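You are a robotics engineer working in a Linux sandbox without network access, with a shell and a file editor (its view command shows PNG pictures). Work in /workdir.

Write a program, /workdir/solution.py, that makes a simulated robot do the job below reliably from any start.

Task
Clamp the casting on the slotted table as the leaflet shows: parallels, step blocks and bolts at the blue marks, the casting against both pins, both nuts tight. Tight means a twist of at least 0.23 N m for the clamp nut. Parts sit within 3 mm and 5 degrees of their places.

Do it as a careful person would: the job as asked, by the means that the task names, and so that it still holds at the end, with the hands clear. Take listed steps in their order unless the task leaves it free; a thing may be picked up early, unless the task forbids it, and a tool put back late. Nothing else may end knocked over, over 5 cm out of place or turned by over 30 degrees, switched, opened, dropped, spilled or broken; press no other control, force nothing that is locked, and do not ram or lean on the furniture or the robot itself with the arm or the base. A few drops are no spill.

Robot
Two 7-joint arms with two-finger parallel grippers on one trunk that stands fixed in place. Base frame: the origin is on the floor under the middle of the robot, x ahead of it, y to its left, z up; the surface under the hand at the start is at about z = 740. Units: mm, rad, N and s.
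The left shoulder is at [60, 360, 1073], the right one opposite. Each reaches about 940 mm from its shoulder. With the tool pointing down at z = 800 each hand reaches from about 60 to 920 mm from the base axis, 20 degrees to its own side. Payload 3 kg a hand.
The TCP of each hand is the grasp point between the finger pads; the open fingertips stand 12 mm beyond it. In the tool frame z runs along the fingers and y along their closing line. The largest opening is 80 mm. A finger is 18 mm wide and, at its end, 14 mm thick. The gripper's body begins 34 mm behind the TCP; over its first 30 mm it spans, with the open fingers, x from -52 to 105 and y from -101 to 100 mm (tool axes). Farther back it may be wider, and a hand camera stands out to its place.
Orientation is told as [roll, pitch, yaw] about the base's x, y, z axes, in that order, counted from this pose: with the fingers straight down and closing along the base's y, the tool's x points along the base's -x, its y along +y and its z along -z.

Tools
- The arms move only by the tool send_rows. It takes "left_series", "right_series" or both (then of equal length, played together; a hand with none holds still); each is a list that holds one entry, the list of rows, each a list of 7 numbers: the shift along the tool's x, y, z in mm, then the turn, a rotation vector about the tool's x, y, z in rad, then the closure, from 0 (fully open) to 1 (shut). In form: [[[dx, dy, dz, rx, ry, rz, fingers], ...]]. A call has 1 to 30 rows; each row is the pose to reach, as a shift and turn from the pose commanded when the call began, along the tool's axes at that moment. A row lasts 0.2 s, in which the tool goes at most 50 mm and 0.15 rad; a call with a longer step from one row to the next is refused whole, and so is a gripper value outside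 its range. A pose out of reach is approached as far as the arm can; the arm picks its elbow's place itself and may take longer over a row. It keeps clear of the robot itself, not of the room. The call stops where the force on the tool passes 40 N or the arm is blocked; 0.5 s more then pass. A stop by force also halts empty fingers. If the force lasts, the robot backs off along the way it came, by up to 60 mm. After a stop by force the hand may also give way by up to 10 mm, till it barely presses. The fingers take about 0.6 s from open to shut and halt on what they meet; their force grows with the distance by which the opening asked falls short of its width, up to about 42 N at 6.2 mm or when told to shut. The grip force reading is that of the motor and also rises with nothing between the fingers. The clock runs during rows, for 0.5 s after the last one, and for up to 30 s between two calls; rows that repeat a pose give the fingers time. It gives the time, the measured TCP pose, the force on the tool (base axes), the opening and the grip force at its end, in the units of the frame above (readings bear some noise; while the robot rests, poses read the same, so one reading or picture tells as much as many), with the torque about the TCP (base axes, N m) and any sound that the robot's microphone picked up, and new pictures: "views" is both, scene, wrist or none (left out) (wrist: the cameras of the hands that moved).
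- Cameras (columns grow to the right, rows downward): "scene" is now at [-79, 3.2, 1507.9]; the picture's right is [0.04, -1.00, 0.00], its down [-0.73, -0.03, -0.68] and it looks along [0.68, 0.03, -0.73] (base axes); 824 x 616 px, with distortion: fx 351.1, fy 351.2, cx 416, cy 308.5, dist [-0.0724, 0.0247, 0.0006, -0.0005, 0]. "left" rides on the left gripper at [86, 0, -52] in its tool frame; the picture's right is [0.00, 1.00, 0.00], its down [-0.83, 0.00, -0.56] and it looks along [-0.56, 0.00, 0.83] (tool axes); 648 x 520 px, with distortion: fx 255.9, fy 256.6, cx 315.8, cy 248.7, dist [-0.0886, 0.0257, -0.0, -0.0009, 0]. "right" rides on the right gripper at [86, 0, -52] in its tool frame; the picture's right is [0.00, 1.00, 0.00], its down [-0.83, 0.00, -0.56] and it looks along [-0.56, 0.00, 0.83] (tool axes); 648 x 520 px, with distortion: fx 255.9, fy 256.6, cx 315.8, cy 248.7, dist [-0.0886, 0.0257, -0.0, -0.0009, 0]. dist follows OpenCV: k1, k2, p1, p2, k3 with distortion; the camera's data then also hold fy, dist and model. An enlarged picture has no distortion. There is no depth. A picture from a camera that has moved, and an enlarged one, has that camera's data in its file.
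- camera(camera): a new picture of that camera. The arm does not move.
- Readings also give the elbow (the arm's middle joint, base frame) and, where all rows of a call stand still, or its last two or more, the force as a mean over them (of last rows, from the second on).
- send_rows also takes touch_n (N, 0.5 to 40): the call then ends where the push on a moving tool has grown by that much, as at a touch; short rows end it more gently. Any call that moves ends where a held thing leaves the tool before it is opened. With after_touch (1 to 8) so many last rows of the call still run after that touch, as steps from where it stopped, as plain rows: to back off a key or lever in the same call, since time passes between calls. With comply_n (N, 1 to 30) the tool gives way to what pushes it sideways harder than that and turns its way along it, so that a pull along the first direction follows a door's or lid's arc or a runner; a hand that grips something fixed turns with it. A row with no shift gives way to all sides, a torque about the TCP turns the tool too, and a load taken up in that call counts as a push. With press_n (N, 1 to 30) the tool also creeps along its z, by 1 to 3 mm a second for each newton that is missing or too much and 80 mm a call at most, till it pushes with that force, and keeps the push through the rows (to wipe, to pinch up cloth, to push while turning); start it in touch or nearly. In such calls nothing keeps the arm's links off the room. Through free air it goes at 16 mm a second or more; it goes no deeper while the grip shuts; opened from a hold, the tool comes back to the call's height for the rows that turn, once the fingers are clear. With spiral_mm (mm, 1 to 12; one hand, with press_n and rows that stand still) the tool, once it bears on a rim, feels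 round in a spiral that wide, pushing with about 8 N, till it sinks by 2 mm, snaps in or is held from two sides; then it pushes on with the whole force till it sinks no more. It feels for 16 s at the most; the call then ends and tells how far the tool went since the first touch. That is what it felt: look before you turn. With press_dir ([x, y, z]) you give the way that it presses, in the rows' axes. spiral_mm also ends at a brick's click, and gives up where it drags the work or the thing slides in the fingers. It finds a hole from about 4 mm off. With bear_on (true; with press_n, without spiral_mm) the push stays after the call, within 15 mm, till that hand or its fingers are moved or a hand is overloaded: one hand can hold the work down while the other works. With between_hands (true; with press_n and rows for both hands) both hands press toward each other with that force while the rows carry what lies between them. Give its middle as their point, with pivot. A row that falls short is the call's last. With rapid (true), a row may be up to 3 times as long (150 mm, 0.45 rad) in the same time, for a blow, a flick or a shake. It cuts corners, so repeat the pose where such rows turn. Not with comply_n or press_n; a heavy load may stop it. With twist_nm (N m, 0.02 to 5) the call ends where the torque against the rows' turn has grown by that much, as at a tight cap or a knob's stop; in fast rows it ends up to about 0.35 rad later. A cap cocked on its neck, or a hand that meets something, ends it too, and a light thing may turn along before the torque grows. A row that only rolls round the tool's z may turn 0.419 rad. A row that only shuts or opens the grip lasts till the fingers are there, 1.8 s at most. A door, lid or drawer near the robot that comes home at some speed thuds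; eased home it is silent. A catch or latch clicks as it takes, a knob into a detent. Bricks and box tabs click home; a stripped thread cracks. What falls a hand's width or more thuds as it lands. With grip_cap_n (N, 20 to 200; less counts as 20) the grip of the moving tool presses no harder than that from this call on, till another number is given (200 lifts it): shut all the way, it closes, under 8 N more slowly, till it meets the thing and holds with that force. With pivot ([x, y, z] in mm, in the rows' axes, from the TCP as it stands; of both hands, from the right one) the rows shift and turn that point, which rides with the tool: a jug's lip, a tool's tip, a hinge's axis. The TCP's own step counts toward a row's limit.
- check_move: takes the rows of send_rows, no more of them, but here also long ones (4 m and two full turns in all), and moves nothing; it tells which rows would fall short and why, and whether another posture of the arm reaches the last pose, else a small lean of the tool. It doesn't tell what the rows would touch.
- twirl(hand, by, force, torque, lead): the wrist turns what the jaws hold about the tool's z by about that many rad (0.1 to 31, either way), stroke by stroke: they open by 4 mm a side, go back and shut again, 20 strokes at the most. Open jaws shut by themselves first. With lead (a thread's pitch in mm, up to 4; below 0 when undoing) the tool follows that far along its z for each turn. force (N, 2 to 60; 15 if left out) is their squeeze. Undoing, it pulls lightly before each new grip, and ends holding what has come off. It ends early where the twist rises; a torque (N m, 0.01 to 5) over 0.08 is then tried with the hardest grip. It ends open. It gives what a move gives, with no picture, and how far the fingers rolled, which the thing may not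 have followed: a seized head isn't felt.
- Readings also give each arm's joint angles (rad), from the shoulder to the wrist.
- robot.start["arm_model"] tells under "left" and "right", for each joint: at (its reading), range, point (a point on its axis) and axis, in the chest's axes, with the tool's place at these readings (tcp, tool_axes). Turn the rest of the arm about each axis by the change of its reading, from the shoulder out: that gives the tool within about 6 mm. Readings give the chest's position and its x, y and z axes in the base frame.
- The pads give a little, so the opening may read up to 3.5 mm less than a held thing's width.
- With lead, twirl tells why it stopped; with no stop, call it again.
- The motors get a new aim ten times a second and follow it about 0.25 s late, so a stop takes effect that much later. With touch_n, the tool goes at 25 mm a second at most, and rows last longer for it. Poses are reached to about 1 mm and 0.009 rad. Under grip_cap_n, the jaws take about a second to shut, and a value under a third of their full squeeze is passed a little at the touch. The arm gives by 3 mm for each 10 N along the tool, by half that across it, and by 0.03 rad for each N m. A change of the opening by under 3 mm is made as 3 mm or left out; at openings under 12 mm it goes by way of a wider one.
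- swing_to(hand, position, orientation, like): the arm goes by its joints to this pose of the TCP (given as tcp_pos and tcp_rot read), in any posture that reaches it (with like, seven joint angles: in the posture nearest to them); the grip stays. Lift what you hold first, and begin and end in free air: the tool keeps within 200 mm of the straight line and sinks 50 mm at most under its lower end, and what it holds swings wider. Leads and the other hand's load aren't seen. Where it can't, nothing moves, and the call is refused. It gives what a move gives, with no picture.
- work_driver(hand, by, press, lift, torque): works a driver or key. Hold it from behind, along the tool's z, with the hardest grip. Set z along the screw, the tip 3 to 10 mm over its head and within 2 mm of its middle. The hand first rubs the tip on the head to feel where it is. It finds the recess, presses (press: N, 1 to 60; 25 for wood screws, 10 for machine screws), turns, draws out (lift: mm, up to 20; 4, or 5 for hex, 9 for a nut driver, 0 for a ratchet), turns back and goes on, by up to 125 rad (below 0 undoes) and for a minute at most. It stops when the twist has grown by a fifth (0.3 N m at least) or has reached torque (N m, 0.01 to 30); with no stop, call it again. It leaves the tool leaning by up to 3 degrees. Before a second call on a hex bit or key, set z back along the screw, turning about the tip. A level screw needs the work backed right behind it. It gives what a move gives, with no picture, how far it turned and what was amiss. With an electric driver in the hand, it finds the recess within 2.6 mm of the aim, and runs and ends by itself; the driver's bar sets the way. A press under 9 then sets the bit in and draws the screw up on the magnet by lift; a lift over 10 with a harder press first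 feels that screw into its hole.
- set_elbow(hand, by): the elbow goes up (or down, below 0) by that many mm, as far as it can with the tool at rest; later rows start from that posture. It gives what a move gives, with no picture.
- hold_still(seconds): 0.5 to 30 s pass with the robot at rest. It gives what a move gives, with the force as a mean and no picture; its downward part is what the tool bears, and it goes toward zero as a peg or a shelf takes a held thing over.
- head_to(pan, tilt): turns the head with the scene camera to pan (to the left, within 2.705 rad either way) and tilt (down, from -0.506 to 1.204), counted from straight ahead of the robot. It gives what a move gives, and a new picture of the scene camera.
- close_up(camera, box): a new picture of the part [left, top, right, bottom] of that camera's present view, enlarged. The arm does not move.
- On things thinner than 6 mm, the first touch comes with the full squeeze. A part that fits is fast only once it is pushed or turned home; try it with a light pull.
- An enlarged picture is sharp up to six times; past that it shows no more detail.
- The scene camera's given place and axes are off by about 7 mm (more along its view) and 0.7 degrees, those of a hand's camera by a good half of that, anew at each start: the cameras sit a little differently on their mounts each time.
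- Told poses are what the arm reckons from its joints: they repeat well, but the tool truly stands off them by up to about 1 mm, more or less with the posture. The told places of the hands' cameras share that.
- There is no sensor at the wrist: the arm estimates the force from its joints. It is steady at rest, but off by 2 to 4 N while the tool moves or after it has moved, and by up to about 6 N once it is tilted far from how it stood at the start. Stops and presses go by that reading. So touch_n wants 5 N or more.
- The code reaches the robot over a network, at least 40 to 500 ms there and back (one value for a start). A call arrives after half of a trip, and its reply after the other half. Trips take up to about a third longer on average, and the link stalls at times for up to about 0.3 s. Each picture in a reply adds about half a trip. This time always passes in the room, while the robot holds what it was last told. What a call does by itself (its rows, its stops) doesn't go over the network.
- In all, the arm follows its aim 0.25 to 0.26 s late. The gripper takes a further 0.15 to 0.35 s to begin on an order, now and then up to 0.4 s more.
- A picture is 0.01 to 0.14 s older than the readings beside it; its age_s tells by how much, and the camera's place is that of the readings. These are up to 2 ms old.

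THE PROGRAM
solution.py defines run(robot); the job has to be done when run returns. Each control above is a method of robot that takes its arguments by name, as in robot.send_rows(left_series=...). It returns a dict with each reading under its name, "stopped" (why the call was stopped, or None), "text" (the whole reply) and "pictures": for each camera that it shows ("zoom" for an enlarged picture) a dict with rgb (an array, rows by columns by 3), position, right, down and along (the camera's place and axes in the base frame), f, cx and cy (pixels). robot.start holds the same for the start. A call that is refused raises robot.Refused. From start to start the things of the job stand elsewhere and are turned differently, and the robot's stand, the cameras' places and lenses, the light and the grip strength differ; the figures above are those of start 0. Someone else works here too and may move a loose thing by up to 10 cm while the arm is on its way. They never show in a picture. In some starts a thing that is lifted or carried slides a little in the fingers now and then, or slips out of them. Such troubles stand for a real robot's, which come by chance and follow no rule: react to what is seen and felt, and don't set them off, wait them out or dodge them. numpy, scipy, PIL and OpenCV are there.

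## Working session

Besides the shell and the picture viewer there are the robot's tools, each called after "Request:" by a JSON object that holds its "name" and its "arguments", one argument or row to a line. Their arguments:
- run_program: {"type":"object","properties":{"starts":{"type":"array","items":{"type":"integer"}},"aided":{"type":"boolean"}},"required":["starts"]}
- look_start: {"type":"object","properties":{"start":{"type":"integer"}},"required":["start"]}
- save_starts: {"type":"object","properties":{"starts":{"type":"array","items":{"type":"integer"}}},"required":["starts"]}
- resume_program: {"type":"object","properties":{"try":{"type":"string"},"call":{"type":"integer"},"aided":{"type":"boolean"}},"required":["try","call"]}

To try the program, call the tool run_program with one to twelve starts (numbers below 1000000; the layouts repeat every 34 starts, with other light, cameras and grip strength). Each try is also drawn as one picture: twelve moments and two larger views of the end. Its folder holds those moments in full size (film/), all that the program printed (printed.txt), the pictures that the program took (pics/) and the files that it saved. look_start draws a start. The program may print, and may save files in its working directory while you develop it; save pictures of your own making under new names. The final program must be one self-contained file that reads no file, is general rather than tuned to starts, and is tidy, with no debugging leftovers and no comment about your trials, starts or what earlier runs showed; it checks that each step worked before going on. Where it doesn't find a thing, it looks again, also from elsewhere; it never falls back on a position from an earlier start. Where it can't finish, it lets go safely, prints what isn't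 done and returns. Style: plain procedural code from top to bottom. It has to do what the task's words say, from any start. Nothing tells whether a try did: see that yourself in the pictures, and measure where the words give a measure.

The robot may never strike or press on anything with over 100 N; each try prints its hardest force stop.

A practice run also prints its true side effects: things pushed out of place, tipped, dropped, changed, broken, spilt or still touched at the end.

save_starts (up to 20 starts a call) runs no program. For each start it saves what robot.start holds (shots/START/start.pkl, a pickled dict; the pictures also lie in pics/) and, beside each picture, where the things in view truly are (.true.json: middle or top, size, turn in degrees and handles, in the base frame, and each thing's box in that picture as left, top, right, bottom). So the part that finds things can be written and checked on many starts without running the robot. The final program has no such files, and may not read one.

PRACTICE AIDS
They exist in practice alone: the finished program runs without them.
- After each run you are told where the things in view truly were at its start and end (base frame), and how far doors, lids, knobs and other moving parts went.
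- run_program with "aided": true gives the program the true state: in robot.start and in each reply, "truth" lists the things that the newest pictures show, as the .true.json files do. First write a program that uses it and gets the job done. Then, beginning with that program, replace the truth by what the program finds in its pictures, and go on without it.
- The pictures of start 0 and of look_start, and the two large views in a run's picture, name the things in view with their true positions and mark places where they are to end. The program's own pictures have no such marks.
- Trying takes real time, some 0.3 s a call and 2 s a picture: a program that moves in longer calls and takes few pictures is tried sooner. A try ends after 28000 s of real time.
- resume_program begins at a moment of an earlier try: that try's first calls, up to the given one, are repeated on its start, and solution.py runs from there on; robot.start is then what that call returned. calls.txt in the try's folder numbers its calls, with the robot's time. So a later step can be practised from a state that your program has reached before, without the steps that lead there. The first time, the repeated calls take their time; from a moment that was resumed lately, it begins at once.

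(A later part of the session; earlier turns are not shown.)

```bash
cd /workdir && ls && cat build.sh && wc -l src/*.py && diff -r src src_bak31
```

```text
bak
body.py
body_survey.py
build.sh
cal0.pkl
cal0.py
cal1.py
dev.py
devutil.py
e1.py
e2.py
e3.py
e4.py
ed.py
l.txt
lg.sh
lib0.py
lm.py
m.png
m2.png
m3.png
mc.py
mc2.py
meas.py
meas2.py
mont.py
o1.txt
o2.txt
off.py
pics
pm.py
replay.py
runs
shots
show.py
solution.py
src
src_bak25
src_bak27
src_bak29
src_bak31
start0
summ.py
t1.py
t10.py
t11.py
t12.py
t13.py
t14.py
t15.py
t15a.out
t15b.out
t16.py
t17.py
t18.py
t19.py
t2.py
t20.pkl
t20.py
t21.py
t22.py
t23.py
t24.py
t25.py
t26.py
t27.py
t28.pkl
t28.py
t29.py
t3.py
t30.py
t31.py
t32.py
t33.py
t34.py
t35.py
t35_src.pkl
t35_src_bak29.pkl
t35a.out
t35b.out
t36.py
t37.py
t38.py
t4.py
t5.py
t6.py
t7.py
t8.out
t8.py
t9.py
#!/bin/bash
cd /workdir; cat src/*.py > solution.py; [ "$1" = final ] || cat dev.py >> solution.py; python3 -c "import solution"
  200 src/10_shapes.py
  229 src/20_vision.py
  353 src/25_find.py
  316 src/30_motion.py
  224 src/40_plan.py
  701 src/50_job.py
 2023 total
diff -r src/30_motion.py src_bak31/30_motion.py
143,153d142
< def note_slip(hand):
<     """A part that has slipped is either gone, or caught again lower down by a narrower place."""
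<     set_fingers(hand, 0)
<     part, tool = job.held, tool_of(hand)
<     job.grip.width, job.hold = opening_of(hand), inv(tool) @ shift(z=-15) @ tool @ job.hold
<     if opening_of(hand) < 3:
<         job.held = None
<         forget(part)
<     raise Trouble(f"the {part.kind} slipped")
< 
< 
158,159c147,150
<         if job.held and (opening_of(hand) < job.grip.width - 4.5 or "left the tool" in str(reply["stopped"])):
<             note_slip(hand)
---
>         if job.held and (opening_of(hand) < 3 or "left the tool" in str(reply["stopped"])):
>             lost, job.held = job.held, None
>             forget(lost)
>             raise Trouble(f"the {lost.kind} slipped out")
```

```bash
cd /workdir && cat src/30_motion.py
```

```text
# ---------------------------------------------------------------- room for the hands

def skin(shape, spacing):
    """A shape's corners, and points spread evenly over its surface."""
    points = []
    for piece in shape.pieces:
        for a, b, c in piece[ConvexHull(piece).simplices]:
            count = int(3 * max(norm(a - b), norm(b - c), norm(c - a)) / spacing) + 1
            u, v = np.array(np.triu_indices(count + 1))[:, :, None] / count
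            points.append(a * u + b * (v - u) + c * (1 - v))
    points = np.vstack(points) / spacing
    points = points[np.argsort(norm(points - np.rint(points), axis=1))]
    return np.vstack([shape.corners, spacing * points[np.unique(np.rint(points), axis=0, return_index=True)[1]]])


FINGER_SKIN = skin(FINGER, 4.0)
PALM_SKIN = skin(PALM, 9.0)
PALM_SKIN = np.vstack([PALM_SKIN[PALM_SKIN[:, 2] > -104], PALM_SKIN[PALM_SKIN[:, 2] <= -104][::8]])
MAP_CORNER, MAP_SIZE = np.array([150.0, -900.0]), np.array([1100, 1800])


def finger_poses(opening):
    return [turn("z", yaw) @ shift(y=opening / 2) for yaw in (0, 180)]


def finger_points(opening):
    return np.vstack([apply(pose, FINGER_SKIN) for pose in finger_poses(opening)])


def hand_points(opening):
    return np.vstack([finger_points(opening), PALM_SKIN])


def height_map(things):
    """The height of the bench and these things over each square millimetre."""
    heights = np.full(MAP_SIZE, BENCH_Z, np.float32)
    for shape, pose in things:
        for piece, faces in zip(shape.pieces, shape.planes):
            corners, faces = apply(pose, piece), faces @ inv(pose)
            low = np.clip(corners[:, :2].min(0) - MAP_CORNER, 0, MAP_SIZE).astype(int)
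            high = np.clip(corners[:, :2].max(0) - MAP_CORNER + 2, 0, MAP_SIZE).astype(int)
            window = np.s_[low[0]:high[0], low[1]:high[1]]
            cells = np.moveaxis(np.mgrid[window], 0, -1) + MAP_CORNER
            rising = faces[:, 2] >= 0
            cuts = -(cells @ faces[:, :2].T + faces[:, 3]) / (faces[:, 2] + np.where(rising, 1e-6, -1e-6))
            top, bottom = cuts[..., rising].min(-1), cuts[..., ~rising].max(-1)
            heights[window] = np.maximum(heights[window], np.where(top > bottom, top, 0))
    return heights


def cells_of(points):
    """Where points lie on a map of the bench, as an index."""
    cells = np.clip((points[..., :2] - (MAP_CORNER - 0.5)).astype(int), 0, MAP_SIZE - 1)
    return cells[..., 0], cells[..., 1]


def headroom(heights, points):
    """How far the lowest of the points stays above the height map."""
    return (points[..., 2] - heights[cells_of(points)]).min(-1)


def on_table(points, margin=0.0):
    """Whether points lie over the table's top."""
    offsets = (np.asarray(points)[..., :2] - job.table[:2, 3]) @ job.table[:2, :2]
    return np.all(abs(offsets) < np.array([70, 115]) + margin, -1)


def parts_about(*but):
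    """The parts whose places are known, as (shape, pose) pairs."""
    return [(SHAPES[part.kind], part.pose) for part in job.parts
            if not any(part is other for other in (job.held, *but))]


def table_and_parts(*but):
    return [(TABLE, job.table)] + parts_about(*but)


def hand_in_view(view):
    if view.tool is None:
        return []
    return [(FINGER, view.tool @ pose) for pose in finger_poses(view.opening)] + view.load


def in_the_way(view, others=(), margin=1.0):
    """What may hide an edge in a view, as (shape, pose, margin) triples."""
    return ([(shape, pose, margin) for shape, pose in hand_in_view(view)]
            + [(TRAY_BOARD, pose, -2.5) for pose in job.trays.values()]
            + [(shape, pose, -0.4) for shape, pose in others])


def among(others):
    """For fitting a shape that stands among these things: what may hide it in each view."""
    return lambda view: in_the_way(view, others)


def posture(hand, tools):
    """For tool poses: how far the wrist is from the shoulder, and how far the hand is twisted on it."""
    x, y, z, position = np.moveaxis(tools[..., :3, :], -1, 0)
    back = job.shoulders[hand] - (position - 207 * z)
    across, aside, along = (np.sum(back * axis, -1) for axis in (x, y, z))
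    return np.hypot(np.hypot(across, aside) - 88, along), np.degrees(np.arctan2(aside, across))


def strain(hand, tools):
    """How awkward tool poses are for an arm; 100 or more is beyond it."""
    stretch, twist = posture(hand, tools)
    near_stop = abs(wrap(twist + 45 * HANDS[hand]))
    return (6 * ramp(stretch, 660, 712) + 100 * (stretch > 712) + abs(twist) / 90
            + 5 * ramp(near_stop, 115, 150) + 100 * (near_stop > 150))


# ---------------------------------------------------------------- moving

def command(name, **arguments):
    """Call the robot and keep its readings."""
    try:
        reply = getattr(job.robot, name)(**arguments)
    except job.robot.Refused as refusal:
        raise Trouble(f"{name} was refused: {refusal}") from None
    if "left_tcp_pos" in reply:
        job.readings = reply
    return reply


def tool_of(hand):
    attitude = Rotation.from_euler("xyz", job.readings[hand + "_tcp_rot"]).as_matrix()
    return pose_of(job.readings[hand + "_tcp_pos"], attitude) @ POINTING_DOWN


def opening_of(hand):
    return job.readings[hand + "_gripper_width"]


def rows_for(hand, poses):
    moves = inv(tool_of(hand)) @ np.array(poses)
    rows = np.c_[moves[:, :3, 3], Rotation.from_matrix(moves[:, :3, :3]).as_rotvec(),
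                 np.full(len(moves), job.closure[hand])]
    return {hand + "_series": [rows.round(5).tolist()]}


def note_slip(hand):
    """A part that has slipped is either gone, or caught again lower down by a narrower place."""
    set_fingers(hand, 0)
    part, tool = job.held, tool_of(hand)
    job.grip.width, job.hold = opening_of(hand), inv(tool) @ shift(z=-15) @ tool @ job.hold
    if opening_of(hand) < 3:
        job.held = None
        forget(part)
    raise Trouble(f"the {part.kind} slipped")


def follow(hand, poses, **options):
    """Go through the poses, a row for each; tells whether something stopped the hand."""
    for first in range(0, len(poses), 30):
        reply = command("send_rows", **rows_for(hand, poses[first:first + 30]), **options)
        if job.held and (opening_of(hand) < job.grip.width - 4.5 or "left the tool" in str(reply["stopped"])):
            note_slip(hand)
        if reply["stopped"]:
            return True
    return False


def route(hand, start, end, step=35.0, turn_step=7.0):
    """Poses on a straight line, the tool turning the way that its last joint allows."""
    ends = []
    for pose in (start, end):
        lean = aligning(-UP, pose[:3, 2])
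        yaw = bearing(-(inv(lean) @ pose)[:3, 0])
        middle = bearing(pose[:3, 3] - job.shoulders[hand]) - 45 * HANDS[hand]
        ends.append(np.r_[pose[:3, 3], np.degrees(cv2.Rodrigues(lean[:3, :3])[0][:, 0]), middle + wrap(yaw - middle)])
    change = ends[1] - ends[0]
    count = int(max(norm(change[:3]) / step, (norm(change[3:6]) + abs(change[6])) / turn_step)) + 1
    return [shift(*way[:3]) @ turn(unit(way[3:6]), norm(way[3:6])) @ turn("z", way[6]) @ POINTING_DOWN
            for way in np.linspace(*ends, count + 1)[1:]]


def move(hand, target, step=20.0, **options):
    """Go straight to a pose; tells whether something stopped the hand."""
    return follow(hand, route(hand, tool_of(hand), target, step), **options)


def feel(hand, target, step, touch):
    """Go gently to a pose unless something is in the way; tells whether something is.

    The force reading jumps when the arm changes direction, so a touch counts only if it repeats.
    """
    stops = []
    while move(hand, target, step, touch_n=touch):
        stops.append(tool_of(hand)[:3, 3])
        if len(stops) > 3 or len(stops) > 1 and norm(stops[-1] - stops[-2]) < 1:
            return True
    return False


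def roll(hand, angle, step, **options):
    """Turn the hand clockwise about the vertical between its pads; tells whether something stopped it."""
    tool = tool_of(hand)
    axis, step = (tool[:3, 2], step) if angle_between(tool[:3, 2], -UP) < 2.5 else (-UP, 8)
    angles = np.linspace(0, angle, int(abs(angle) / step) + 2)[1:]
    return follow(hand, [turned_about(tool, apply(tool, 7 * UP), turn(axis, part)) for part in angles], **options)


def rise(hand, height):
    """Lift the empty hand gently. If a finger has caught on something, go back and open wider."""
    start = tool_of(hand)
    for _ in range(3):
        if not feel(hand, shift(z=height) @ start, 5.0, 10):
            return
        feel(hand, shift(z=-2) @ start, 1.0, 10)
        set_fingers(hand, opening_of(hand) + 10)
    raise Trouble(f"the {hand} hand is caught")


def set_fingers(hand, opening):
    job.closure[hand] = float(np.clip(1 - opening / 80, 0, 1))
    command("send_rows", **rows_for(hand, [tool_of(hand)]))


def way_over(hand, start, end, points, heights):
    """Poses that lead from start to end over everything in between."""
    probes = np.array([start] + route(hand, start, end, 8.0, 3.0))
    room = headroom(heights, points @ probes[:, :3, :3].transpose(0, 2, 1) + probes[:, None, :3, 3])
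    cruise = np.max(probes[:, 2, 3] - room + 14, initial=0.0, where=room < 14)
    above = [shift(z=max(0.0, cruise - pose[2, 3])) @ pose for pose in (start, end)]
    step = 25.0 if job.held else 35.0
    return (route(hand, start, above[0], 15.0) + [above[0]] + route(hand, *above, step)
            + [above[1]] + route(hand, above[1], end, 15.0))


def travel(hand, target):
    """Take a hand, and what it holds, to a pose."""
    points = hand_points(opening_of(hand))
    if job.held:
        points = np.vstack([points, apply(job.hold, SHAPES[job.held.kind].points)])
    heights = grown(height_map(furniture() + parts_about()), 6)
    for _ in range(2):
        if follow(hand, way_over(hand, tool_of(hand), target, points, heights)):
            raise Trouble(f"the {hand} hand was stopped on its way")
        miss = inv(target) @ tool_of(hand)
        if norm(miss[:3, 3]) < 4 and np.trace(miss) > 3.997:
            return
    raise Trouble(f"the {hand} hand did not get there")


def park(hand):
    """Take a hand up and out to its own side, and bring its elbow back upright."""
    rest = shift(530, 520 * HANDS[hand], 1090) @ POINTING_DOWN
    if norm(tool_of(hand) - rest) > 10:
        travel(hand, rest)
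        heading = np.radians(bearing(rest[:3, 3] - job.shoulders[hand]))
        command("swing_to", hand=hand, position=rest[:3, 3].tolist(), orientation=[0, 0, 0],
                like=[-heading, -0.1, 0, 2.1, 0, 1.1, -heading])


def take_over(hand):
    """Make this the working hand; the other makes way."""
    if job.working != hand:
        park(job.working)
    job.working = hand


def within_reach(hand, stations):
    """Ask the robot whether the hand can go through these poses."""
    take_over(hand)
    poses = []
    for start, end in zip([tool_of(hand)] + stations, stations):
        poses += route(hand, start, end, 300.0, 50.0)
    return "fall short" not in command("check_move", **rows_for(hand, poses[:30]))["text"]


# ---------------------------------------------------------------- looking

def picture_of(hand, point, radius):
    """An enlarged view of what lies within so many mm of a point."""
    lens = job.robot.start["pictures"][hand]
    seen = apply(inv(tool_of(hand) @ job.mounts[hand] @ job.mount_error.get(hand, np.eye(4))), point)
    matrix = np.array([[lens["f"], 0, lens["cx"]], [0, lens["fy"], lens["cy"]], [0, 0, 1]])
    middle = cv2.projectPoints(seen[None], np.zeros(3), np.zeros(3), matrix, np.array(lens["dist"], float))[0].ravel()
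    size = np.array(lens["rgb"].shape[1::-1])
    half = size * np.clip(radius * lens["f"] / seen[2] / size[1], 0.085, 0.5)
    middle = np.clip(middle, half, size - half)
    picture = command("close_up", camera=hand, box=[int(edge) for edge in np.r_[middle - half, middle + half]])
    view = make_view(picture["pictures"]["zoom"], hand)
    view.tool, view.opening = tool_of(hand), opening_of(hand)
    return view


def looking_pose(hand, point, distance, azimuth, elevation, aside):
    """The tool pose that shows a point from a direction, so many degrees clear of the picture's middle."""
    mount = job.mounts[hand]
    sight = turn("y", aside)[:3, :3] @ mount[:3, 2]
    attitude = turn("z", azimuth) @ turn("y", elevation - 90 + angle_between(sight, UP)) @ POINTING_DOWN
    return shift(*point - apply(attitude, mount[:3, 3] + distance * sight)) @ attitude


def look_at(hand, point, distance, radius, directions, sideways=0):
    """Views of a point from as near to each (azimuth, elevation) as the arm gets, the hand so many mm off the line."""
    heights, points = grown(height_map(furniture() + parts_about()), 10), hand_points(opening_of(hand))
    ahead = bearing(point - job.shoulders[hand])
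    aside = np.clip(np.degrees(np.arctan2(radius, distance)) - 14, 0, 14)
    views = []
    for azimuth, elevation in directions:
        offers = [(abs(swing) / 12 + abs(dip) / 6 + back / 25,
                   looking_pose(hand, point, distance + back, ahead + azimuth + swing, elevation + dip, aside)
                   @ shift(y=sideways))
                  for swing in range(-75, 76, 15) for dip in (10, 0, -10, -20, -30) for back in (0, 50, 120, 220)]
        offers = sorted(((cost + strain(hand, pose), pose) for cost, pose in offers), key=lambda offer: offer[0])
        clear = [pose for cost, pose in offers if cost < 100 and headroom(heights, apply(pose, points)) > 20]
        pose = next((pose for pose in clear[:5] + clear[5::8] if within_reach(hand, [pose])), None)
        if pose is None:
            raise Trouble(f"the {hand} hand finds no place to look from")
        travel(hand, pose)
        views.append(picture_of(hand, point, radius))
    return views
```

```bash
cd /workdir && cat src/50_job.py
```

```text
# ---------------------------------------------------------------- keeping track of the bench

def centre_of(part):
    return apply(part.pose, SHAPES[part.kind].centre)


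def add_part(kind, pose, grade):
    """Note a part, unless it is known already."""
    part = Record(kind=kind, pose=pose, grade=grade, step=None, tight=None)
    if not any(other.kind == kind and norm(centre_of(other) - centre_of(part)) < 8 for other in job.parts):
        job.parts.append(part)


def forget(part):
    job.parts = [other for other in job.parts if other is not part]


def loose_parts():
    return [part for part in job.parts if not part.step]


def missing_kinds(grade=0.55):
    """A kind for each part that has not been seen this well."""
    sure = [part.kind for part in job.parts if part.step or part.grade > grade]
    return [kind for kind in SHAPES for _ in range(2 - (kind == "casting") - sure.count(kind))]


def in_full_view(part, view):
    points, eye = apply(part.pose, SHAPES[part.kind].points), view.camera[:3, 3]
    clear = in_picture(view, project(view, points))
    for shape, pose, margin in in_the_way(view, table_and_parts(part)):
        clear &= ~hidden_by(shape, apply(inv(pose), points), apply(inv(pose), eye), margin)
    return clear.mean() > 0.65


def take_stock(views, focus=None):
    """Bring the list of loose parts up to date with these views; a doubtful part may prove to be of another kind."""
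    for view in views:
        mark_foreground(view)
    for part in loose_parts():
        if part is not focus and not all(in_full_view(part, view) for view in views):
            continue
        others = table_and_parts(part)
        spots = centre_of(part)[:2] + np.mgrid[-15:15.1:2.5, -15:15.1:2.5].reshape(2, -1).T
        if part is focus:
            offers = [(part.kind, *search_part(part.kind, views, spots, others, [part.pose]))]
        else:
            offers = [(part.kind, *fit_part(part.kind, part.pose, views, others))]
        if offers[0][2] < 0.75:
            offers += [(kind, *search_part(kind, views, spots, others)) for kind in dict.fromkeys(missing_kinds())]
        kind, pose, grade = max(offers, key=lambda offer: offer[2] + 0.05 * (offer[0] == part.kind))
        part.kind, part.pose, part.grade = kind, settled(kind, pose, views[-1]), grade
        if grade < 0.4:
            forget(part)
    for kind, pose, grade in find_parts(views, missing_kinds(0.72), parts_about() + job.decoys):
        add_part(kind, settled(kind, pose, views[-1]), grade)


def survey(point, swing=0):
    """Take stock of a wide piece of the bench, once it is known where the tray on that side is."""
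    hand, side = nearer_hand(point), "left" if point[1] > job.table[1, 3] else "right"
    views = look_at(hand, point, 440, 260, [(swing - 15 * HANDS[hand], 82), (swing + 20 * HANDS[hand], 58)])
    note_bench(views)
    find_tray(side, views)
    if side in job.trays:
        take_stock(views)


def beside_table(x, y):
    return job.table[:3, 3] + [x - 15, y, -30]


def get_bearings():
    """Find the table, calibrate the hand cameras on it, then find the leaflet, the trays and the parts."""
    for hand in HANDS:
        park(hand)
    for pan, tilt in ((0.0, 0.82), (0.25, 0.9), (-0.25, 0.75)):
        table, score = table_from_marks(make_view(command("head_to", pan=pan, tilt=tilt)["pictures"]["scene"], "scene"))
        if score < 0.15:
            continue
        job.table = table
        looks = (((0, 45), 0), ((-55, 60), 0), ((55, 60), 0), ((0, 55), 130), ((0, 55), -130))
        views = [look_at(hand, table[:3, 3], 250, 115, [direction], sideways)[0]
                 for hand in HANDS for direction, sideways in looks]
        if calibrate_cameras(views):
            break
    else:
        raise Trouble("the slotted table was not found")
    learn_mat_colour(views)
    for hand in reversed(HANDS):
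        if job.leaflet is None:
            find_leaflet(look_at(hand, beside_table(245, 0), 520, 300, [(0, 55)])[0])
        for swing in (0, 35, -35):
            if hand not in job.trays:
                survey(beside_table(0, 300 * HANDS[hand]), swing)


def nearer_hand(point):
    return min(HANDS, key=lambda hand: norm(point - job.shoulders[hand]) - 60 * (hand == job.working))


def look_closely(part):
    hand = nearer_hand(centre_of(part))
    return look_at(hand, centre_of(part), 210, 85, [(40 * HANDS[hand], 52), (-30 * HANDS[hand], 66)])


def find_loose_part(kind, side):
    """A part of this kind, seen from close by: one that lies on the table, or else one from this side of it."""
    places = ((0, 300), (-85, 0), (0, -300), (0, 0), (130, 0), (0, 550), (0, -550), (-200, 250), (-200, -250))
    looks = [(x, y * side, swing) for swing in (0, 50) for x, y in places]
    for _ in range(30):
        offers = [part for part in loose_parts() if part.kind == kind]
        if offers:
            part = max(offers, key=lambda part: on_table(centre_of(part)) + 3 * min(part.grade, 0.6)
                       + 0.1 * np.tanh(side * (part.pose[1, 3] - job.table[1, 3]) / 200))
            point = centre_of(part)
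            take_stock(look_closely(part), part)
            for part in loose_parts():
                if part.kind == kind and norm(centre_of(part) - point) < 20:
                    return part
        elif looks:
            x, y, swing = looks.pop(0)
            if x or y:
                survey(beside_table(x, y), swing)
            else:
                inspect_table(swing)
    raise Trouble(f"no {kind} was found")


# ---------------------------------------------------------------- taking and setting down

def in_slot(part):
    """Whether a part is a bolt that stands in one of the table's slots."""
    foot = part.pose[:3, 3]
    return part.kind == "bolt" and part.pose[2, 2] > 0.95 and on_table(foot) and foot[2] < job.table[2, 3] - 10


def pick_up(part, plan):
    """Check from above that the part is still there, take it and lift it."""
    hand, shape, others = plan.hand, SHAPES[part.kind], table_and_parts(part)
    set_fingers(hand, plan.opening)
    travel(hand, shift(z=45) @ part.pose @ plan.tool)
    view = picture_of(hand, centre_of(part), shape.radius + 20)
    fits = [fit_shape(shape, part.pose, [view], reaches, (1, 1, 0.5, 1, 1, 1.5), others=among(others))
            for reaches in ((2, 1.5, 1, 1), (3.5, 2.5, 1.5, 1))]
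    pose, share = max(fits, key=lambda fit: fit[1])
    if share < 0.35:
        raise Trouble(f"the {part.kind} is not where it was")
    part.pose = settled(part.kind, pose, view)
    job.failed_grips.append(part.pose @ plan.tool)
    for height, step in ((24, 10), (12, 4), (0, 2.5)):
        if feel(hand, shift(z=height) @ part.pose @ plan.tool, step, 8):
            raise Trouble(f"the fingers met something at the {part.kind}")
    set_fingers(hand, 0)
    if not -3.8 < opening_of(hand) - plan.width < 1.5:
        set_fingers(hand, plan.opening)
        raise Trouble(f"the fingers did not close on the {part.kind}")
    job.held, job.grip, job.hold = part, plan, inv(plan.tool)
    if not in_slot(part) and feel(hand, shift(z=25) @ tool_of(hand), 3.0, 15):
        let_go(hand)
        raise Trouble(f"the {part.kind} did not come free")
    job.failed_grips.clear()


def measure_hold(view):
    """Find how the held part sits in the fingers; it may have slid since it was taken."""
    shape, axes = SHAPES[job.held.kind], view.tool[:3, :3]
    tilted = [view.tool @ turn("y", tilt) @ job.hold for tilt in np.arange(-30, 30.1, 2)]
    slides = np.mgrid[-12:12.1:0.8, -0.8:0.9:0.8, -8:16.1:0.8].reshape(3, -1).T @ axes.T
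    fingers = in_the_way(view, margin=0.3)
    starts = [view.tool @ job.hold]
    starts += likely_poses(shape, starts, slides, view, fingers, 2)
    starts += likely_poses(shape, tilted, slides, view, fingers, 8)
    fits = [fit_shape(shape, start, [view], reaches, (0.7, 0.5, 0.7, 0.5, 1.5, 0.5), axes, lambda _: fingers)
            for start in starts for reaches in ((1.2, 1, 0.7, 0.5), (3, 2, 1.2, 0.7, 0.5))]
    changes = np.minimum([misplacement(job.held.kind, pose, starts[0]) for pose, _ in fits], (4, 5))
    pose, share = fits[np.argmax([share for _, share in fits] - changes @ [0.025, 0.03])]
    if share < 0.4:
        raise Trouble(f"the {job.held.kind} cannot be made out in the fingers")
    job.hold = inv(view.tool) @ pose
    view.load = [(shape, pose)]
    return share


def measure_table(views):
    """The motion that takes the table from where it is reckoned to be to where these views show it."""
    others = parts_about()
    table, share = fit_shape(TABLE, job.table, views, (2.5, 2, 1.5, 1, 0.7), (1.5, 1.5, 1, 0.3, 0.3, 0.5),
                             others=among(others))
    if share < 0.35:
        raise Trouble("the table is not where it was")
    return table @ inv(job.table)


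def held_pose(hand):
    return tool_of(hand) @ job.hold


def carry(hand, pose, step=5.0, touch=8.0):
    """Move the held part straight to a pose; tells whether it met something."""
    return feel(hand, pose @ inv(job.hold), step, touch)


def line_up(hand, pose):
    """Bring the held part exactly to a pose in free air."""
    for height in (3.0, 1.5, 0.5, 0.0):
        if carry(hand, shift(z=height) @ pose):
            raise Trouble(f"the {job.held.kind} met something")
        if height < 2 and norm((held_pose(hand) - pose)[:2, 3]) < 0.2:
            break


def lower(hand, goal, step=0.7, touch=6.0):
    """Lower the held part till it touches; gives its height above the goal."""
    carry(hand, shift(z=-touch) @ goal, step, touch)
    return held_pose(hand)[2, 3] - goal[2, 3]


def let_go(hand, gap=4.0):
    """Open the fingers by so much on each side of the held part."""
    job.held.pose = held_pose(hand)
    job.held = None
    set_fingers(hand, job.grip.width + 2 * gap)


def hover_over(hand, goal, height):
    """Hold the part above its goal, and give the goal as the hand's camera shows it."""
    travel(hand, shift(z=height) @ goal @ inv(job.hold))
    view = picture_of(hand, apply(goal, SHAPES[job.held.kind].centre) + [0, 0, height / 2], 55)
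    measure_hold(view)
    return measure_table([view]) @ goal, view


def set_down(hand, goal, gap=4.0):
    """Stand the held part on what is under its goal."""
    line_up(hand, shift(z=3) @ goal)
    if lower(hand, goal) > 3:
        raise Trouble(f"something is under the {job.held.kind}")
    let_go(hand, gap)


def stop_over(part):
    """Take a part to a free spot, where it is out of the way and nearer to upright."""
    plan = plan_stopover(part)
    pick_up(part, plan)
    travel(plan.hand, shift(z=20) @ plan.goal @ inv(job.hold))
    measure_hold(picture_of(plan.hand, apply(held_pose(plan.hand), SHAPES[part.kind].centre), 50))
    set_down(plan.hand, plan.goal)
    rise(plan.hand, 45)


def put_aside(hand):
    """Stand the held part on a free spot, the way up that it was to go."""
    part, heights = job.held, grown(height_map(furniture() + parts_about()), 2)
    attitude = pose_of(axes=job.grip.goal[:3, :3])
    foot = apply(attitude, SHAPES[part.kind].corners)[:, 2].min()
    goals = [shift(*spot) @ turn("z", yaw) @ shift(z=-foot) @ attitude
             for spot in free_spots(part) for yaw in range(0, 360, 30)]
    for goal in sorted(goals, key=lambda goal: strain(hand, goal @ inv(job.hold))):
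        tool = goal @ inv(job.hold)
        if headroom(heights, apply(tool, hand_points(job.grip.width + 19))) > -8 and within_reach(hand, [tool]):
            travel(hand, shift(z=35) @ tool)
            break
    lower(hand, shift(z=-200) @ held_pose(hand), 2.0)
    let_go(hand)


# ---------------------------------------------------------------- seeing whether parts sit in their places

def misplacement(kind, pose, goal):
    """How far a part is from its goal, in mm and degrees."""
    shape = SHAPES[kind]
    poses = np.array(lookalikes(kind, pose))
    turns = angle_between(poses[:, :3, 2], goal[:3, 2])
    if kind not in ROUND:
        turns = np.maximum(turns, angle_between(poses[:, :3, 0], goal[:3, 0]))
    return norm(apply(pose, shape.centre) - apply(goal, shape.centre)), turns.min()


def gap_at_pins(casting):
    """The wider of the gaps between the casting and the two pins."""
    return -apply(inv(job.table) @ casting.pose, [(30, 0, 12), (-30, 0, 12)])[:, 0].min()


def sits_in_place(part, step, views, slack=0.0):
    """Measure a part near a step's place against the table as the same views show it, and judge it.

    The margin kept from the 3 mm and 5 degrees allowed shrinks when a step keeps missing it.
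    """
    shape, others, local = SHAPES[part.kind], table_and_parts(part), measure_table(views)
    seated = min(lookalikes(part.kind, local @ job.table @ step.pose), key=lambda pose: norm(pose - part.pose))
    turned = [turned_about(seated, apply(seated, shape.centre), turn("z", yaw))
              for yaw in ([0] if part.kind in ROUND else range(-12, 13, 3))]
    shifts = np.mgrid[-12:12.1, -12:12.1, 0:1].reshape(3, -1).T
    starts = [seated] + likely_poses(shape, turned, shifts, views[0], in_the_way(views[0], others), 3)
    fits = [fit_shape(shape, start, views, reaches, (2, 2, 0.2, 0.3, 0.3, 3), others=among(others))
            for start in starts for reaches in ((3, 2, 1.5, 1, 0.7), (1, 1, 0.7))]
    pose, share = max(fits, key=lambda fit: fit[1] - 0.015 * min(misplacement(part.kind, fit[0], seated)[0], 5))
    if share < (0.58 if part.kind == "bolt" else 0.4):      # a slot's edges look much like a shank's
        return False
    part.pose = inv(local) @ pose
    distance, angle = misplacement(part.kind, pose, seated)
    patience = 0.3 * np.clip(job.misses.count(step.name) - 1, 0, 2)
    if part.kind == "casting" and gap_at_pins(part) > 0.6 + patience:
        return False
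    slack = max(slack, patience)
    return distance < LIMITS.get(part.kind, 2.2) + slack and angle < 3.2 + 2 * slack


def check_placed(hand, part, step):
    """Rise from a part that was let go, and see whether it sits in its place."""
    rise(hand, 45)
    return sits_in_place(part, step, [picture_of(hand, centre_of(part), 60)])


def lying_on(step):
    """The parts that have to come off, the topmost last, before a step can be done again."""
    above = [part for part in job.parts if part.step and part.kind == NEXT_LAYER.get(step.kind)
             and part.step.pose[1, 3] * step.pose[1, 3] >= 0]
    return above + [higher for part in above for higher in lying_on(part.step)]


def look_at_table(swing):
    """Views of the whole table. If it has moved, what is on it has moved along, and it is looked at again."""
    for _ in range(2):
        views = look_at(job.working, job.table[:3, 3] + 20 * UP, 290, 150, [(swing - 35, 55), (swing + 35, 55)])
        others = parts_about()
        fits = [fit_shape(TABLE, start, views, reaches, (8, 8, 0.01, 0.01, 0.01, 3), others=among(others))
                for start in (job.table, table_from_marks(views[0])[0]) if start is not None
                for reaches in ((2, 1.5, 1), (10, 6, 4, 2, 1.5, 1))]
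< truncated lines 333-368 >
... shift(z=mouth + 2.5) @ aim)
        if not carry(hand, shift(z=mouth - 7) @ aim, 0.5, 7.0):
            return aim
    raise Trouble(f"the {job.held.kind} does not find its way in")


def place_block(hand, goal, step):
    set_down(hand, hover_over(hand, goal, 14)[0])


def place_parallel(hand, goal, step):
    """Opening fingers spring wide, so beside the other parallel it is set down short and pushed into place."""
    part, inward = job.held, -job.table[:3, 0] * np.sign(step.pose[0, 3])
    goal, _ = hover_over(hand, goal, 14)
    if job.grip.width > 12 or not any(other.step for other in job.parts):
        return set_down(hand, goal)
    set_down(hand, shift(*-8 * inward) @ goal, 2.0)
    distance = (goal - part.pose)[:3, 3] @ inward
    gap = (opening_of(hand) - 10) / 2
    start = tool_of(hand)
    for reach in (distance - 1, distance + gap, distance):
        feel(hand, shift(*reach * inward) @ start, 1.0, 8)
    part.pose = shift(*distance * inward) @ part.pose


def place_pin(hand, goal, step):
    goal, _ = hover_over(hand, goal, 26)
    if lower(hand, feel_into_place(hand, goal, 12), 1.0, 11.0) > 2.5:
        raise Trouble("the pin does not go into its hole")
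    let_go(hand)


def place_casting(hand, goal, step):
    """Set the casting down just short of the pins, then push it against them with the near finger."""
    forward = job.table[:3, 0]
    set_down(hand, shift(*-1.2 * forward) @ hover_over(hand, goal, 24)[0])
    start = tool_of(hand)
    if not feel(hand, shift(*14 * forward) @ start, 0.5, 6):
        raise Trouble("the casting does not come up against the pins")
    move(hand, shift(*forward) @ start)


def turn_of_head(pose, view):
    """By how many degrees a view shows a bolt's square head to be turned from this pose."""
    fits = [fit_shape(BOLT_HEAD, pose @ turn("z", yaw), [view], (2, 1.5, 1, 0.7, 0.5), (1, 1, 1, 0.1, 0.1, 8),
                      pose[:3, :3], lambda _: [(BOLT_SHANK, pose, -0.4)]) for yaw in range(-40, 41, 10)]
    votes = [np.exp(25 * share + 4j * np.radians(bearing((inv(pose) @ head)[:3, 0])))
             for head, share in fits + [(pose, 0.5)]]
    return np.degrees(np.angle(sum(votes))) / 4


def enter_slot(hand, goal, step):
    """Feel the table's top with the held bolt's head, then slide the head into the slot from the front."""
    forward, outward = job.table[:3, 0], job.table[:3, 1] * np.sign(step.pose[1, 3])
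    on_top = shift(*(-55 * forward + 22 * outward + 19 * UP))
    for aside, above in ((0, 0.75), (0, 1.25), (0, 0.25), (0.6, 0.75), (-0.6, 0.75)):
        stand, view = hover_over(hand, on_top @ goal, 12)
        job.hold = job.hold @ turn("z", turn_of_head(held_pose(hand), view))
        line_up(hand, shift(z=4) @ stand)
        height = lower(hand, stand, 0.4)
        if abs(height) > 3.7:
            raise Trouble("the bolt does not meet the table's top")
        end = shift(*aside * outward + (height + above) * UP) @ inv(on_top) @ stand
        mouth = shift(*-84 * forward) @ end
        carry(hand, shift(z=6) @ held_pose(hand))
        carry(hand, shift(z=25) @ mouth)
        line_up(hand, mouth)
        if not carry(hand, shift(*18 * forward) @ mouth, 1.0, 7.0):
            carry(hand, end, 3.0, 14.0)
        if (end - held_pose(hand))[:3, 3] @ forward < 35:       # if it jams this far in, a new grip sets it right
            return
        carry(hand, shift(*-10 * forward) @ mouth, 3.0, 20.0)
    raise Trouble("the bolt does not go into its slot")


def place_bolt(hand, goal, step):
    """Slide the bolt to its mark, from the front or from where it stands in its slot."""
    forward = job.table[:3, 0]
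    if in_slot(job.held):
        carry(hand, shift(*forward * ((goal - job.held.pose)[:3, 3] @ forward)) @ held_pose(hand), 2.0, 14.0)
    else:
        enter_slot(hand, goal, step)
    let_go(hand)


def over_bolt(hand, goal):
    """Look at the bolt past the held part; gives the goal as seen, and the way from there to the bolt's top."""
    bolts = [part for part in job.parts if part.kind == "bolt" and part.step]
    bolt = min(bolts, key=lambda part: norm(centre_of(part) - goal[:3, 3]))
    mouth = apply(bolt.pose, [0, 0, 87])[2] - goal[2, 3]
    tool = goal @ inv(job.hold)
    overhang = np.max((apply(goal, SHAPES[job.held.kind].corners) - centre_of(bolt)) @ tool[:3, 0])
    aside = shift(*-unit(tool[:3, 0] * [1, 1, 0]) * max(0.0, overhang - 10))
    seen, view = hover_over(hand, aside @ goal, mouth + 14)
    local = seen @ inv(aside @ goal)
    pose, share = fit_shape(SHAPES["bolt"], local @ bolt.pose, [view], (3, 2, 1.5, 1, 0.7, 0.5),
                            (1.5, 0.7, 0.1, 0.3, 0.3, 0.1), job.table[:3, :3], among(table_and_parts(bolt)))
    if share < 0.25:
        raise Trouble("the bolt is not where it was")
    goal = local @ goal
    return goal, np.r_[(apply(pose, [0, 0, 87]) - goal[:3, 3])[:2], mouth]


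def place_strap(hand, goal, step):
    goal, top = over_bolt(hand, goal)
    forward = job.table[:3, 0]
    if lower(hand, feel_into_place(hand, shift(*forward * (top @ forward)) @ goal, top[2]), 1.0) > 2.5:
        raise Trouble("the strap does not go down over the bolt")
    let_go(hand)


def place_washer(hand, goal, step):
    """The fingertips reach below the washer, so it is let go before they touch the strap."""
    goal, top = over_bolt(hand, goal)
    goal = feel_into_place(hand, shift(*top[:2]) @ goal, top[2])
    if carry(hand, shift(z=3.5) @ goal, 1.0, 6.0) and held_pose(hand)[2, 3] > goal[2, 3] + 6:
        raise Trouble("the washer does not go down over the bolt")
    let_go(hand)


def place_nut(hand, goal, step):
    """Set the nut on its bolt, turn it back a little, then forward, and try it with a light pull."""
    goal, top = over_bolt(hand, goal)
    line_up(hand, shift(*top + 2 * UP) @ goal)
    if abs(lower(hand, shift(*top) @ goal, 0.5) + 0.8) > 2.5:
        raise Trouble("the nut does not meet the bolt's top")
    start, axis = tool_of(hand), held_pose(hand)[:3, 3]
    follow(hand, [turned_about(start, axis, turn("z", angle)) for angle in range(5, 51, 5)])
    follow(hand, [shift(z=-PITCH * angle / 360) @ turned_about(start, axis, turn("z", 50 - angle))
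                  for angle in range(5, 101, 5)], twist_nm=0.7)
    start = tool_of(hand)
    if not feel(hand, shift(z=9) @ start, 0.5, 7):
        raise Trouble("the nut has not caught the thread")
    move(hand, start)
    nut = job.held
    let_go(hand)
    nut.pose = shift(*top[:2] / 2, top[2] - PITCH / 4) @ goal


def stroke(hand, nut, start, angle, **options):
    """Grip a nut anew with the hardest grip and turn it by an angle; tells whether the hand was stopped.

    The open hand makes the first degrees, so that the wrist's own friction does not count as twist.
    """
    move(hand, start @ turn("z", -5))
    move(hand, start)
    set_fingers(hand, 0)
    if not 24 < opening_of(hand) < 30:
        set_fingers(hand, 38)
        forget(nut)
        raise Trouble("the nut is not on its bolt")
    stopped = roll(hand, angle, 12, **options)
    set_fingers(hand, 38)
    roll(hand, -angle_between(tool_of(hand)[:3, 0], start[:3, 0]), 22)
    return stopped


def gap_under(nut):
    """How far a nut is seen to stand above its seat."""
    views, others = look_closely(nut), table_and_parts(nut)
    seat = measure_table(views) @ job.table @ nut.step.pose
    fits = [fit_shape(SHAPES["nut"], shift(z=height) @ seat, views, (2, 1.5, 1, 0.7), (1.5, 1.5, 2, 0.3, 0.3, 0.1),
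                      others=among(others)) for height in (0, 2, 4, 6, 8)]
    pose, share = max(fits, key=lambda fit: fit[1])
    if share < 0.4:
        forget(nut)
        raise Trouble("the nut is not on its bolt")
    return max(0.0, pose[2, 3] - seat[2, 3])


def tighten(nut):
    """Run a nut down and on till the hardest grip slips on it; then see that it stands the twist and is down.

    The arm's reading of the twist is too unsteady to find the seat by, so the turns are counted.
    """
    seat = np.r_[nut.pose[:2, 3], (job.table @ nut.step.pose)[2, 3]]
    hand = min(HANDS, key=lambda hand: lean_for_nut(hand, seat) + (hand != job.working))
    lean = lean_for_nut(hand, seat)
    sweep = 100 if lean else 172
    start = on_nut(hand, seat, lean, sweep / 2)
    take_over(hand)
    set_fingers(hand, 38)
    if norm(tool_of(hand)[:3, 3] - start[:3, 3]) > 15:
        travel(hand, shift(z=28) @ start)
        if feel(hand, start, 2.5, 8):
            raise Trouble("the fingers met something at the nut")
    angle = (nut.pose[2, 3] - seat[2] + BOLT_PLAY) / PITCH * 360
    strokes = int(angle / sweep) + 1
    for _ in range(strokes):
        stroke(hand, nut, start, angle / strokes)
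    twisted = any(stroke(hand, nut, start, 90, twist_nm=TWIST) for _ in range(4))
    rise(hand, 45)
    nut.pose[2, 3] = seat[2] + gap_under(nut)
    if nut.pose[2, 3] > seat[2] + 1.2:
        raise Trouble("the nut is not down on its washer")
    nut.tight = twisted


# ---------------------------------------------------------------- the job

# The leaflet's steps: a kind of part, its place on the table, and how it gets there.
STEPS = [Record(kind=kind, name=name, pose=pose, place=place) for kind, name, pose, place in (
    ("parallel", "back parallel", shift(14.3) @ turn("z", 90), place_parallel),
    ("parallel", "front parallel", shift(-14.3) @ turn("z", 90), place_parallel),
    ("pin", "right pin", shift(33, -30, -12), place_pin),
    ("pin", "left pin", shift(33, 30, -12), place_pin),
    ("casting", "casting", shift(0, 0, 18) @ turn("z", 90), place_casting),
    ("bolt", "left bolt", shift(0, 60, -19), place_bolt),
    ("bolt", "right bolt", shift(0, -60, -19), place_bolt),
    ("block", "right step block", shift(-12, -99), place_block),
    ("block", "left step block", shift(-12, 99), place_block),
    ("strap", "left strap", shift(0, 69, 42) @ turn("z", 90), place_strap),
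    ("strap", "right strap", shift(0, -69, 42) @ turn("z", -90), place_strap),
    ("washer", "right washer", shift(0, -60, 55), place_washer),
    ("washer", "left washer", shift(0, 60, 55), place_washer),
    ("nut", "right nut", shift(0, -60, 60), place_nut),     # first: its twist draws the casting toward the pins
    ("nut", "left nut", shift(0, 60, 60), place_nut))]
NEXT_LAYER = {"parallel": "casting", "pin": "casting", "casting": "strap", "bolt": "strap", "block": "strap",
              "strap": "washer", "washer": "nut"}
LIMITS = {"bolt": 1.3, "washer": 2.7, "nut": 2.7}       # the bolt sets the place of strap, washer and nut


def do_step(step):
    """Bring a part to a step's place; one that lies badly is first put down in a better way."""
    park(job.working)
    part = find_loose_part(step.kind, np.sign(step.pose[1, 3]) or -1)
    goal = job.table @ step.pose
    distance, angle = misplacement(part.kind, part.pose, goal)
    if step.kind == "nut" and distance < 9 and angle < 4:
        part.step, part.pose = step, shift(z=max(0.0, part.pose[2, 3] - goal[2, 3])) @ goal
    elif step.kind != "casting" and distance < 4 and angle < 5 and sits_in_place(part, step, look_closely(part)):
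        part.step = step
    else:
        spare = shift(z=2.5 * (step.kind == "washer"))
        plan = plan_move(part, lookalikes(step.kind, spare @ goal), final=True)
        if plan is None:
            return stop_over(part)
        pick_up(part, plan)
        step.place(plan.hand, inv(spare) @ plan.goal, step)
        if step.kind != "nut" and not check_placed(plan.hand, part, step):
            job.misses.append(step.name)
            raise Trouble(f"the {step.name} does not sit in its place")
        part.step = step


def steps_left():
    return [step for step in STEPS if not any(part.step is step for part in job.parts)]


def slack_nuts():
    return [part for part in job.parts if part.kind == "nut" and part.step and part.tight is None]


def go_on():
    """Do the next thing: tighten a nut, clear what is in the next step's way, or take that step."""
    if slack_nuts():
        return tighten(slack_nuts()[0])
    step = steps_left()[0]
    for part in lying_on(step):
        part.step, part.grade = None, 0.6
    strays = [part for part in loose_parts() if on_table(centre_of(part)) and not in_slot(part)]
    if [part.kind for part in strays] in ([], [step.kind]):
        return do_step(step)
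    part = max(strays, key=lambda part: centre_of(part)[2])
    take_stock(look_closely(part), part)
    if any(part is other for other in job.parts):
        stop_over(part)


def release():
    """Put down what the working hand holds, and get it clear."""
    hand = job.working
    if job.held and not feel(hand, shift(z=30) @ tool_of(hand), 3.0, 15):
        put_aside(hand)
    elif job.held:
        let_go(hand)
    rise(hand, 45)


def work():
    """Go through the steps. After a mishap, see how things lie now and carry on from there."""
    mishap, failures, inspected = None, 0, False
    for _ in range(70):
        try:
            if mishap is not None:
                release()
                survey(np.r_[np.clip(mishap[:2], (450, -500), (800, 500)), BENCH_Z])
                inspect_table((0, 35, -35, 15)[failures - 1])
                mishap = None
            elif steps_left() or slack_nuts():
                go_on()
                failures, inspected = 0, False
            elif inspected:
                return
            else:
                inspect_table()
                inspected = True
        except Trouble as trouble:
            print(f"Mishap: {trouble}.")
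            mishap, failures = tool_of(job.working)[:3, 3], failures + 1
            if failures == 5:
                break
    raise Trouble("too many mishaps")


def begin(robot):
    start = robot.start
    job.robot, job.readings, job.working = robot, start, "right"
    job.closure = {hand: 0.0 for hand in HANDS}
    job.table = job.leaflet = job.held = None
    job.bench = np.zeros(MAP_SIZE, np.uint8)
    job.parts, job.decoys, job.failed_grips, job.misses = [], [], [], []
    job.trays, job.mount_error, job.mat_colour, job.wood_colour = {}, {}, {}, {}
    chest = pose_of(start["chest position"], np.transpose(start["chest axes"]))
    job.shoulders = {hand: apply(chest, start["arm_model"][hand]["point"][1]) for hand in HANDS}
    job.mounts = {hand: inv(tool_of(hand)) @ make_view(start["pictures"][hand], hand).told for hand in HANDS}


def run(robot):
    begin(robot)
    try:
        get_bearings()
        work()
    except Trouble as trouble:
        print(f"Giving up: {trouble}.")
    try:
        release()
        park(job.working)
    except Trouble as trouble:
        print(f"The hand is not clear: {trouble}.")
    undone = [f"the {step.name} is not in its place" for step in steps_left()]
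    undone += [f"the {part.step.name} may not be tight" for part in job.parts
               if part.kind == "nut" and part.step and not part.tight]
    print("Not done: " + "; ".join(undone) + "." if undone else "The casting is clamped.")
```

```bash
cd /workdir && sed -n 328,372p src/50_job.py; rm -f faults.txt; ./build.sh; wc -l solution.py; ls runs | tail -12
```

```text
        views = look_at(job.working, job.table[:3, 3] + 20 * UP, 290, 150, [(swing - 35, 55), (swing + 35, 55)])
        others = parts_about()
        fits = [fit_shape(TABLE, start, views, reaches, (8, 8, 0.01, 0.01, 0.01, 3), others=among(others))
                for start in (job.table, table_from_marks(views[0])[0]) if start is not None
                for reaches in ((2, 1.5, 1), (10, 6, 4, 2, 1.5, 1))]
        table, share = max(fits, key=lambda fit: fit[1])
        if share < 0.4:
            break
        for part in job.parts:
            if on_table(centre_of(part)):
                part.pose = table @ inv(job.table) @ part.pose
        moved, job.table = norm((table - job.table)[:3, 3]), table
        if moved < 15:
            break
    return views


def inspect_table(swing=0):
    """Look the table over: has a part left its place, has a lost one fallen on it?"""
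    views = look_at_table(swing)
    for part in [part for part in job.parts if part.step]:
        above = lying_on(part.step)
        if above and part.kind not in ("casting", "block", "strap"):
            continue
        if not (sits_in_place(part, part.step, views, 0.7) or sits_in_place(part, part.step, look_closely(part), 0.7)):
            print(f"The {part.step.name} seems to be out of its place.")
            if all(other.kind != "nut" for other in [part] + above):
                part.step, part.grade = None, 0.5
    take_stock(views)
    for kind in dict.fromkeys(missing_kinds()):
        if found := find_on_table(kind, views):
            add_part(kind, *found)


# ---------------------------------------------------------------- putting each kind of part in its place

def feel_into_place(hand, goal, mouth):
    """Start the held part into a hole, or over a bolt, that it meets at the height of mouth above the goal."""
    for offset in ((0, 0), (1.2, 0), (-1.2, 0), (0, 1.2), (0, -1.2)):
        aim = shift(*tool_of(hand)[:2, :2] @ offset) @ goal
        line_up(hand, shift(z=mouth + 2.5) @ aim)
        if not carry(hand, shift(z=mouth - 7) @ aim, 0.5, 7.0):
            return aim
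    raise Trouble(f"the {job.held.kind} does not find its way in")

2198 solution.py
030_start83
030_start89
031_start55
031_start76
031_start77
031_start78
031_start79
031_start80
031_start82
031_start83
031_start84
031_start85
```

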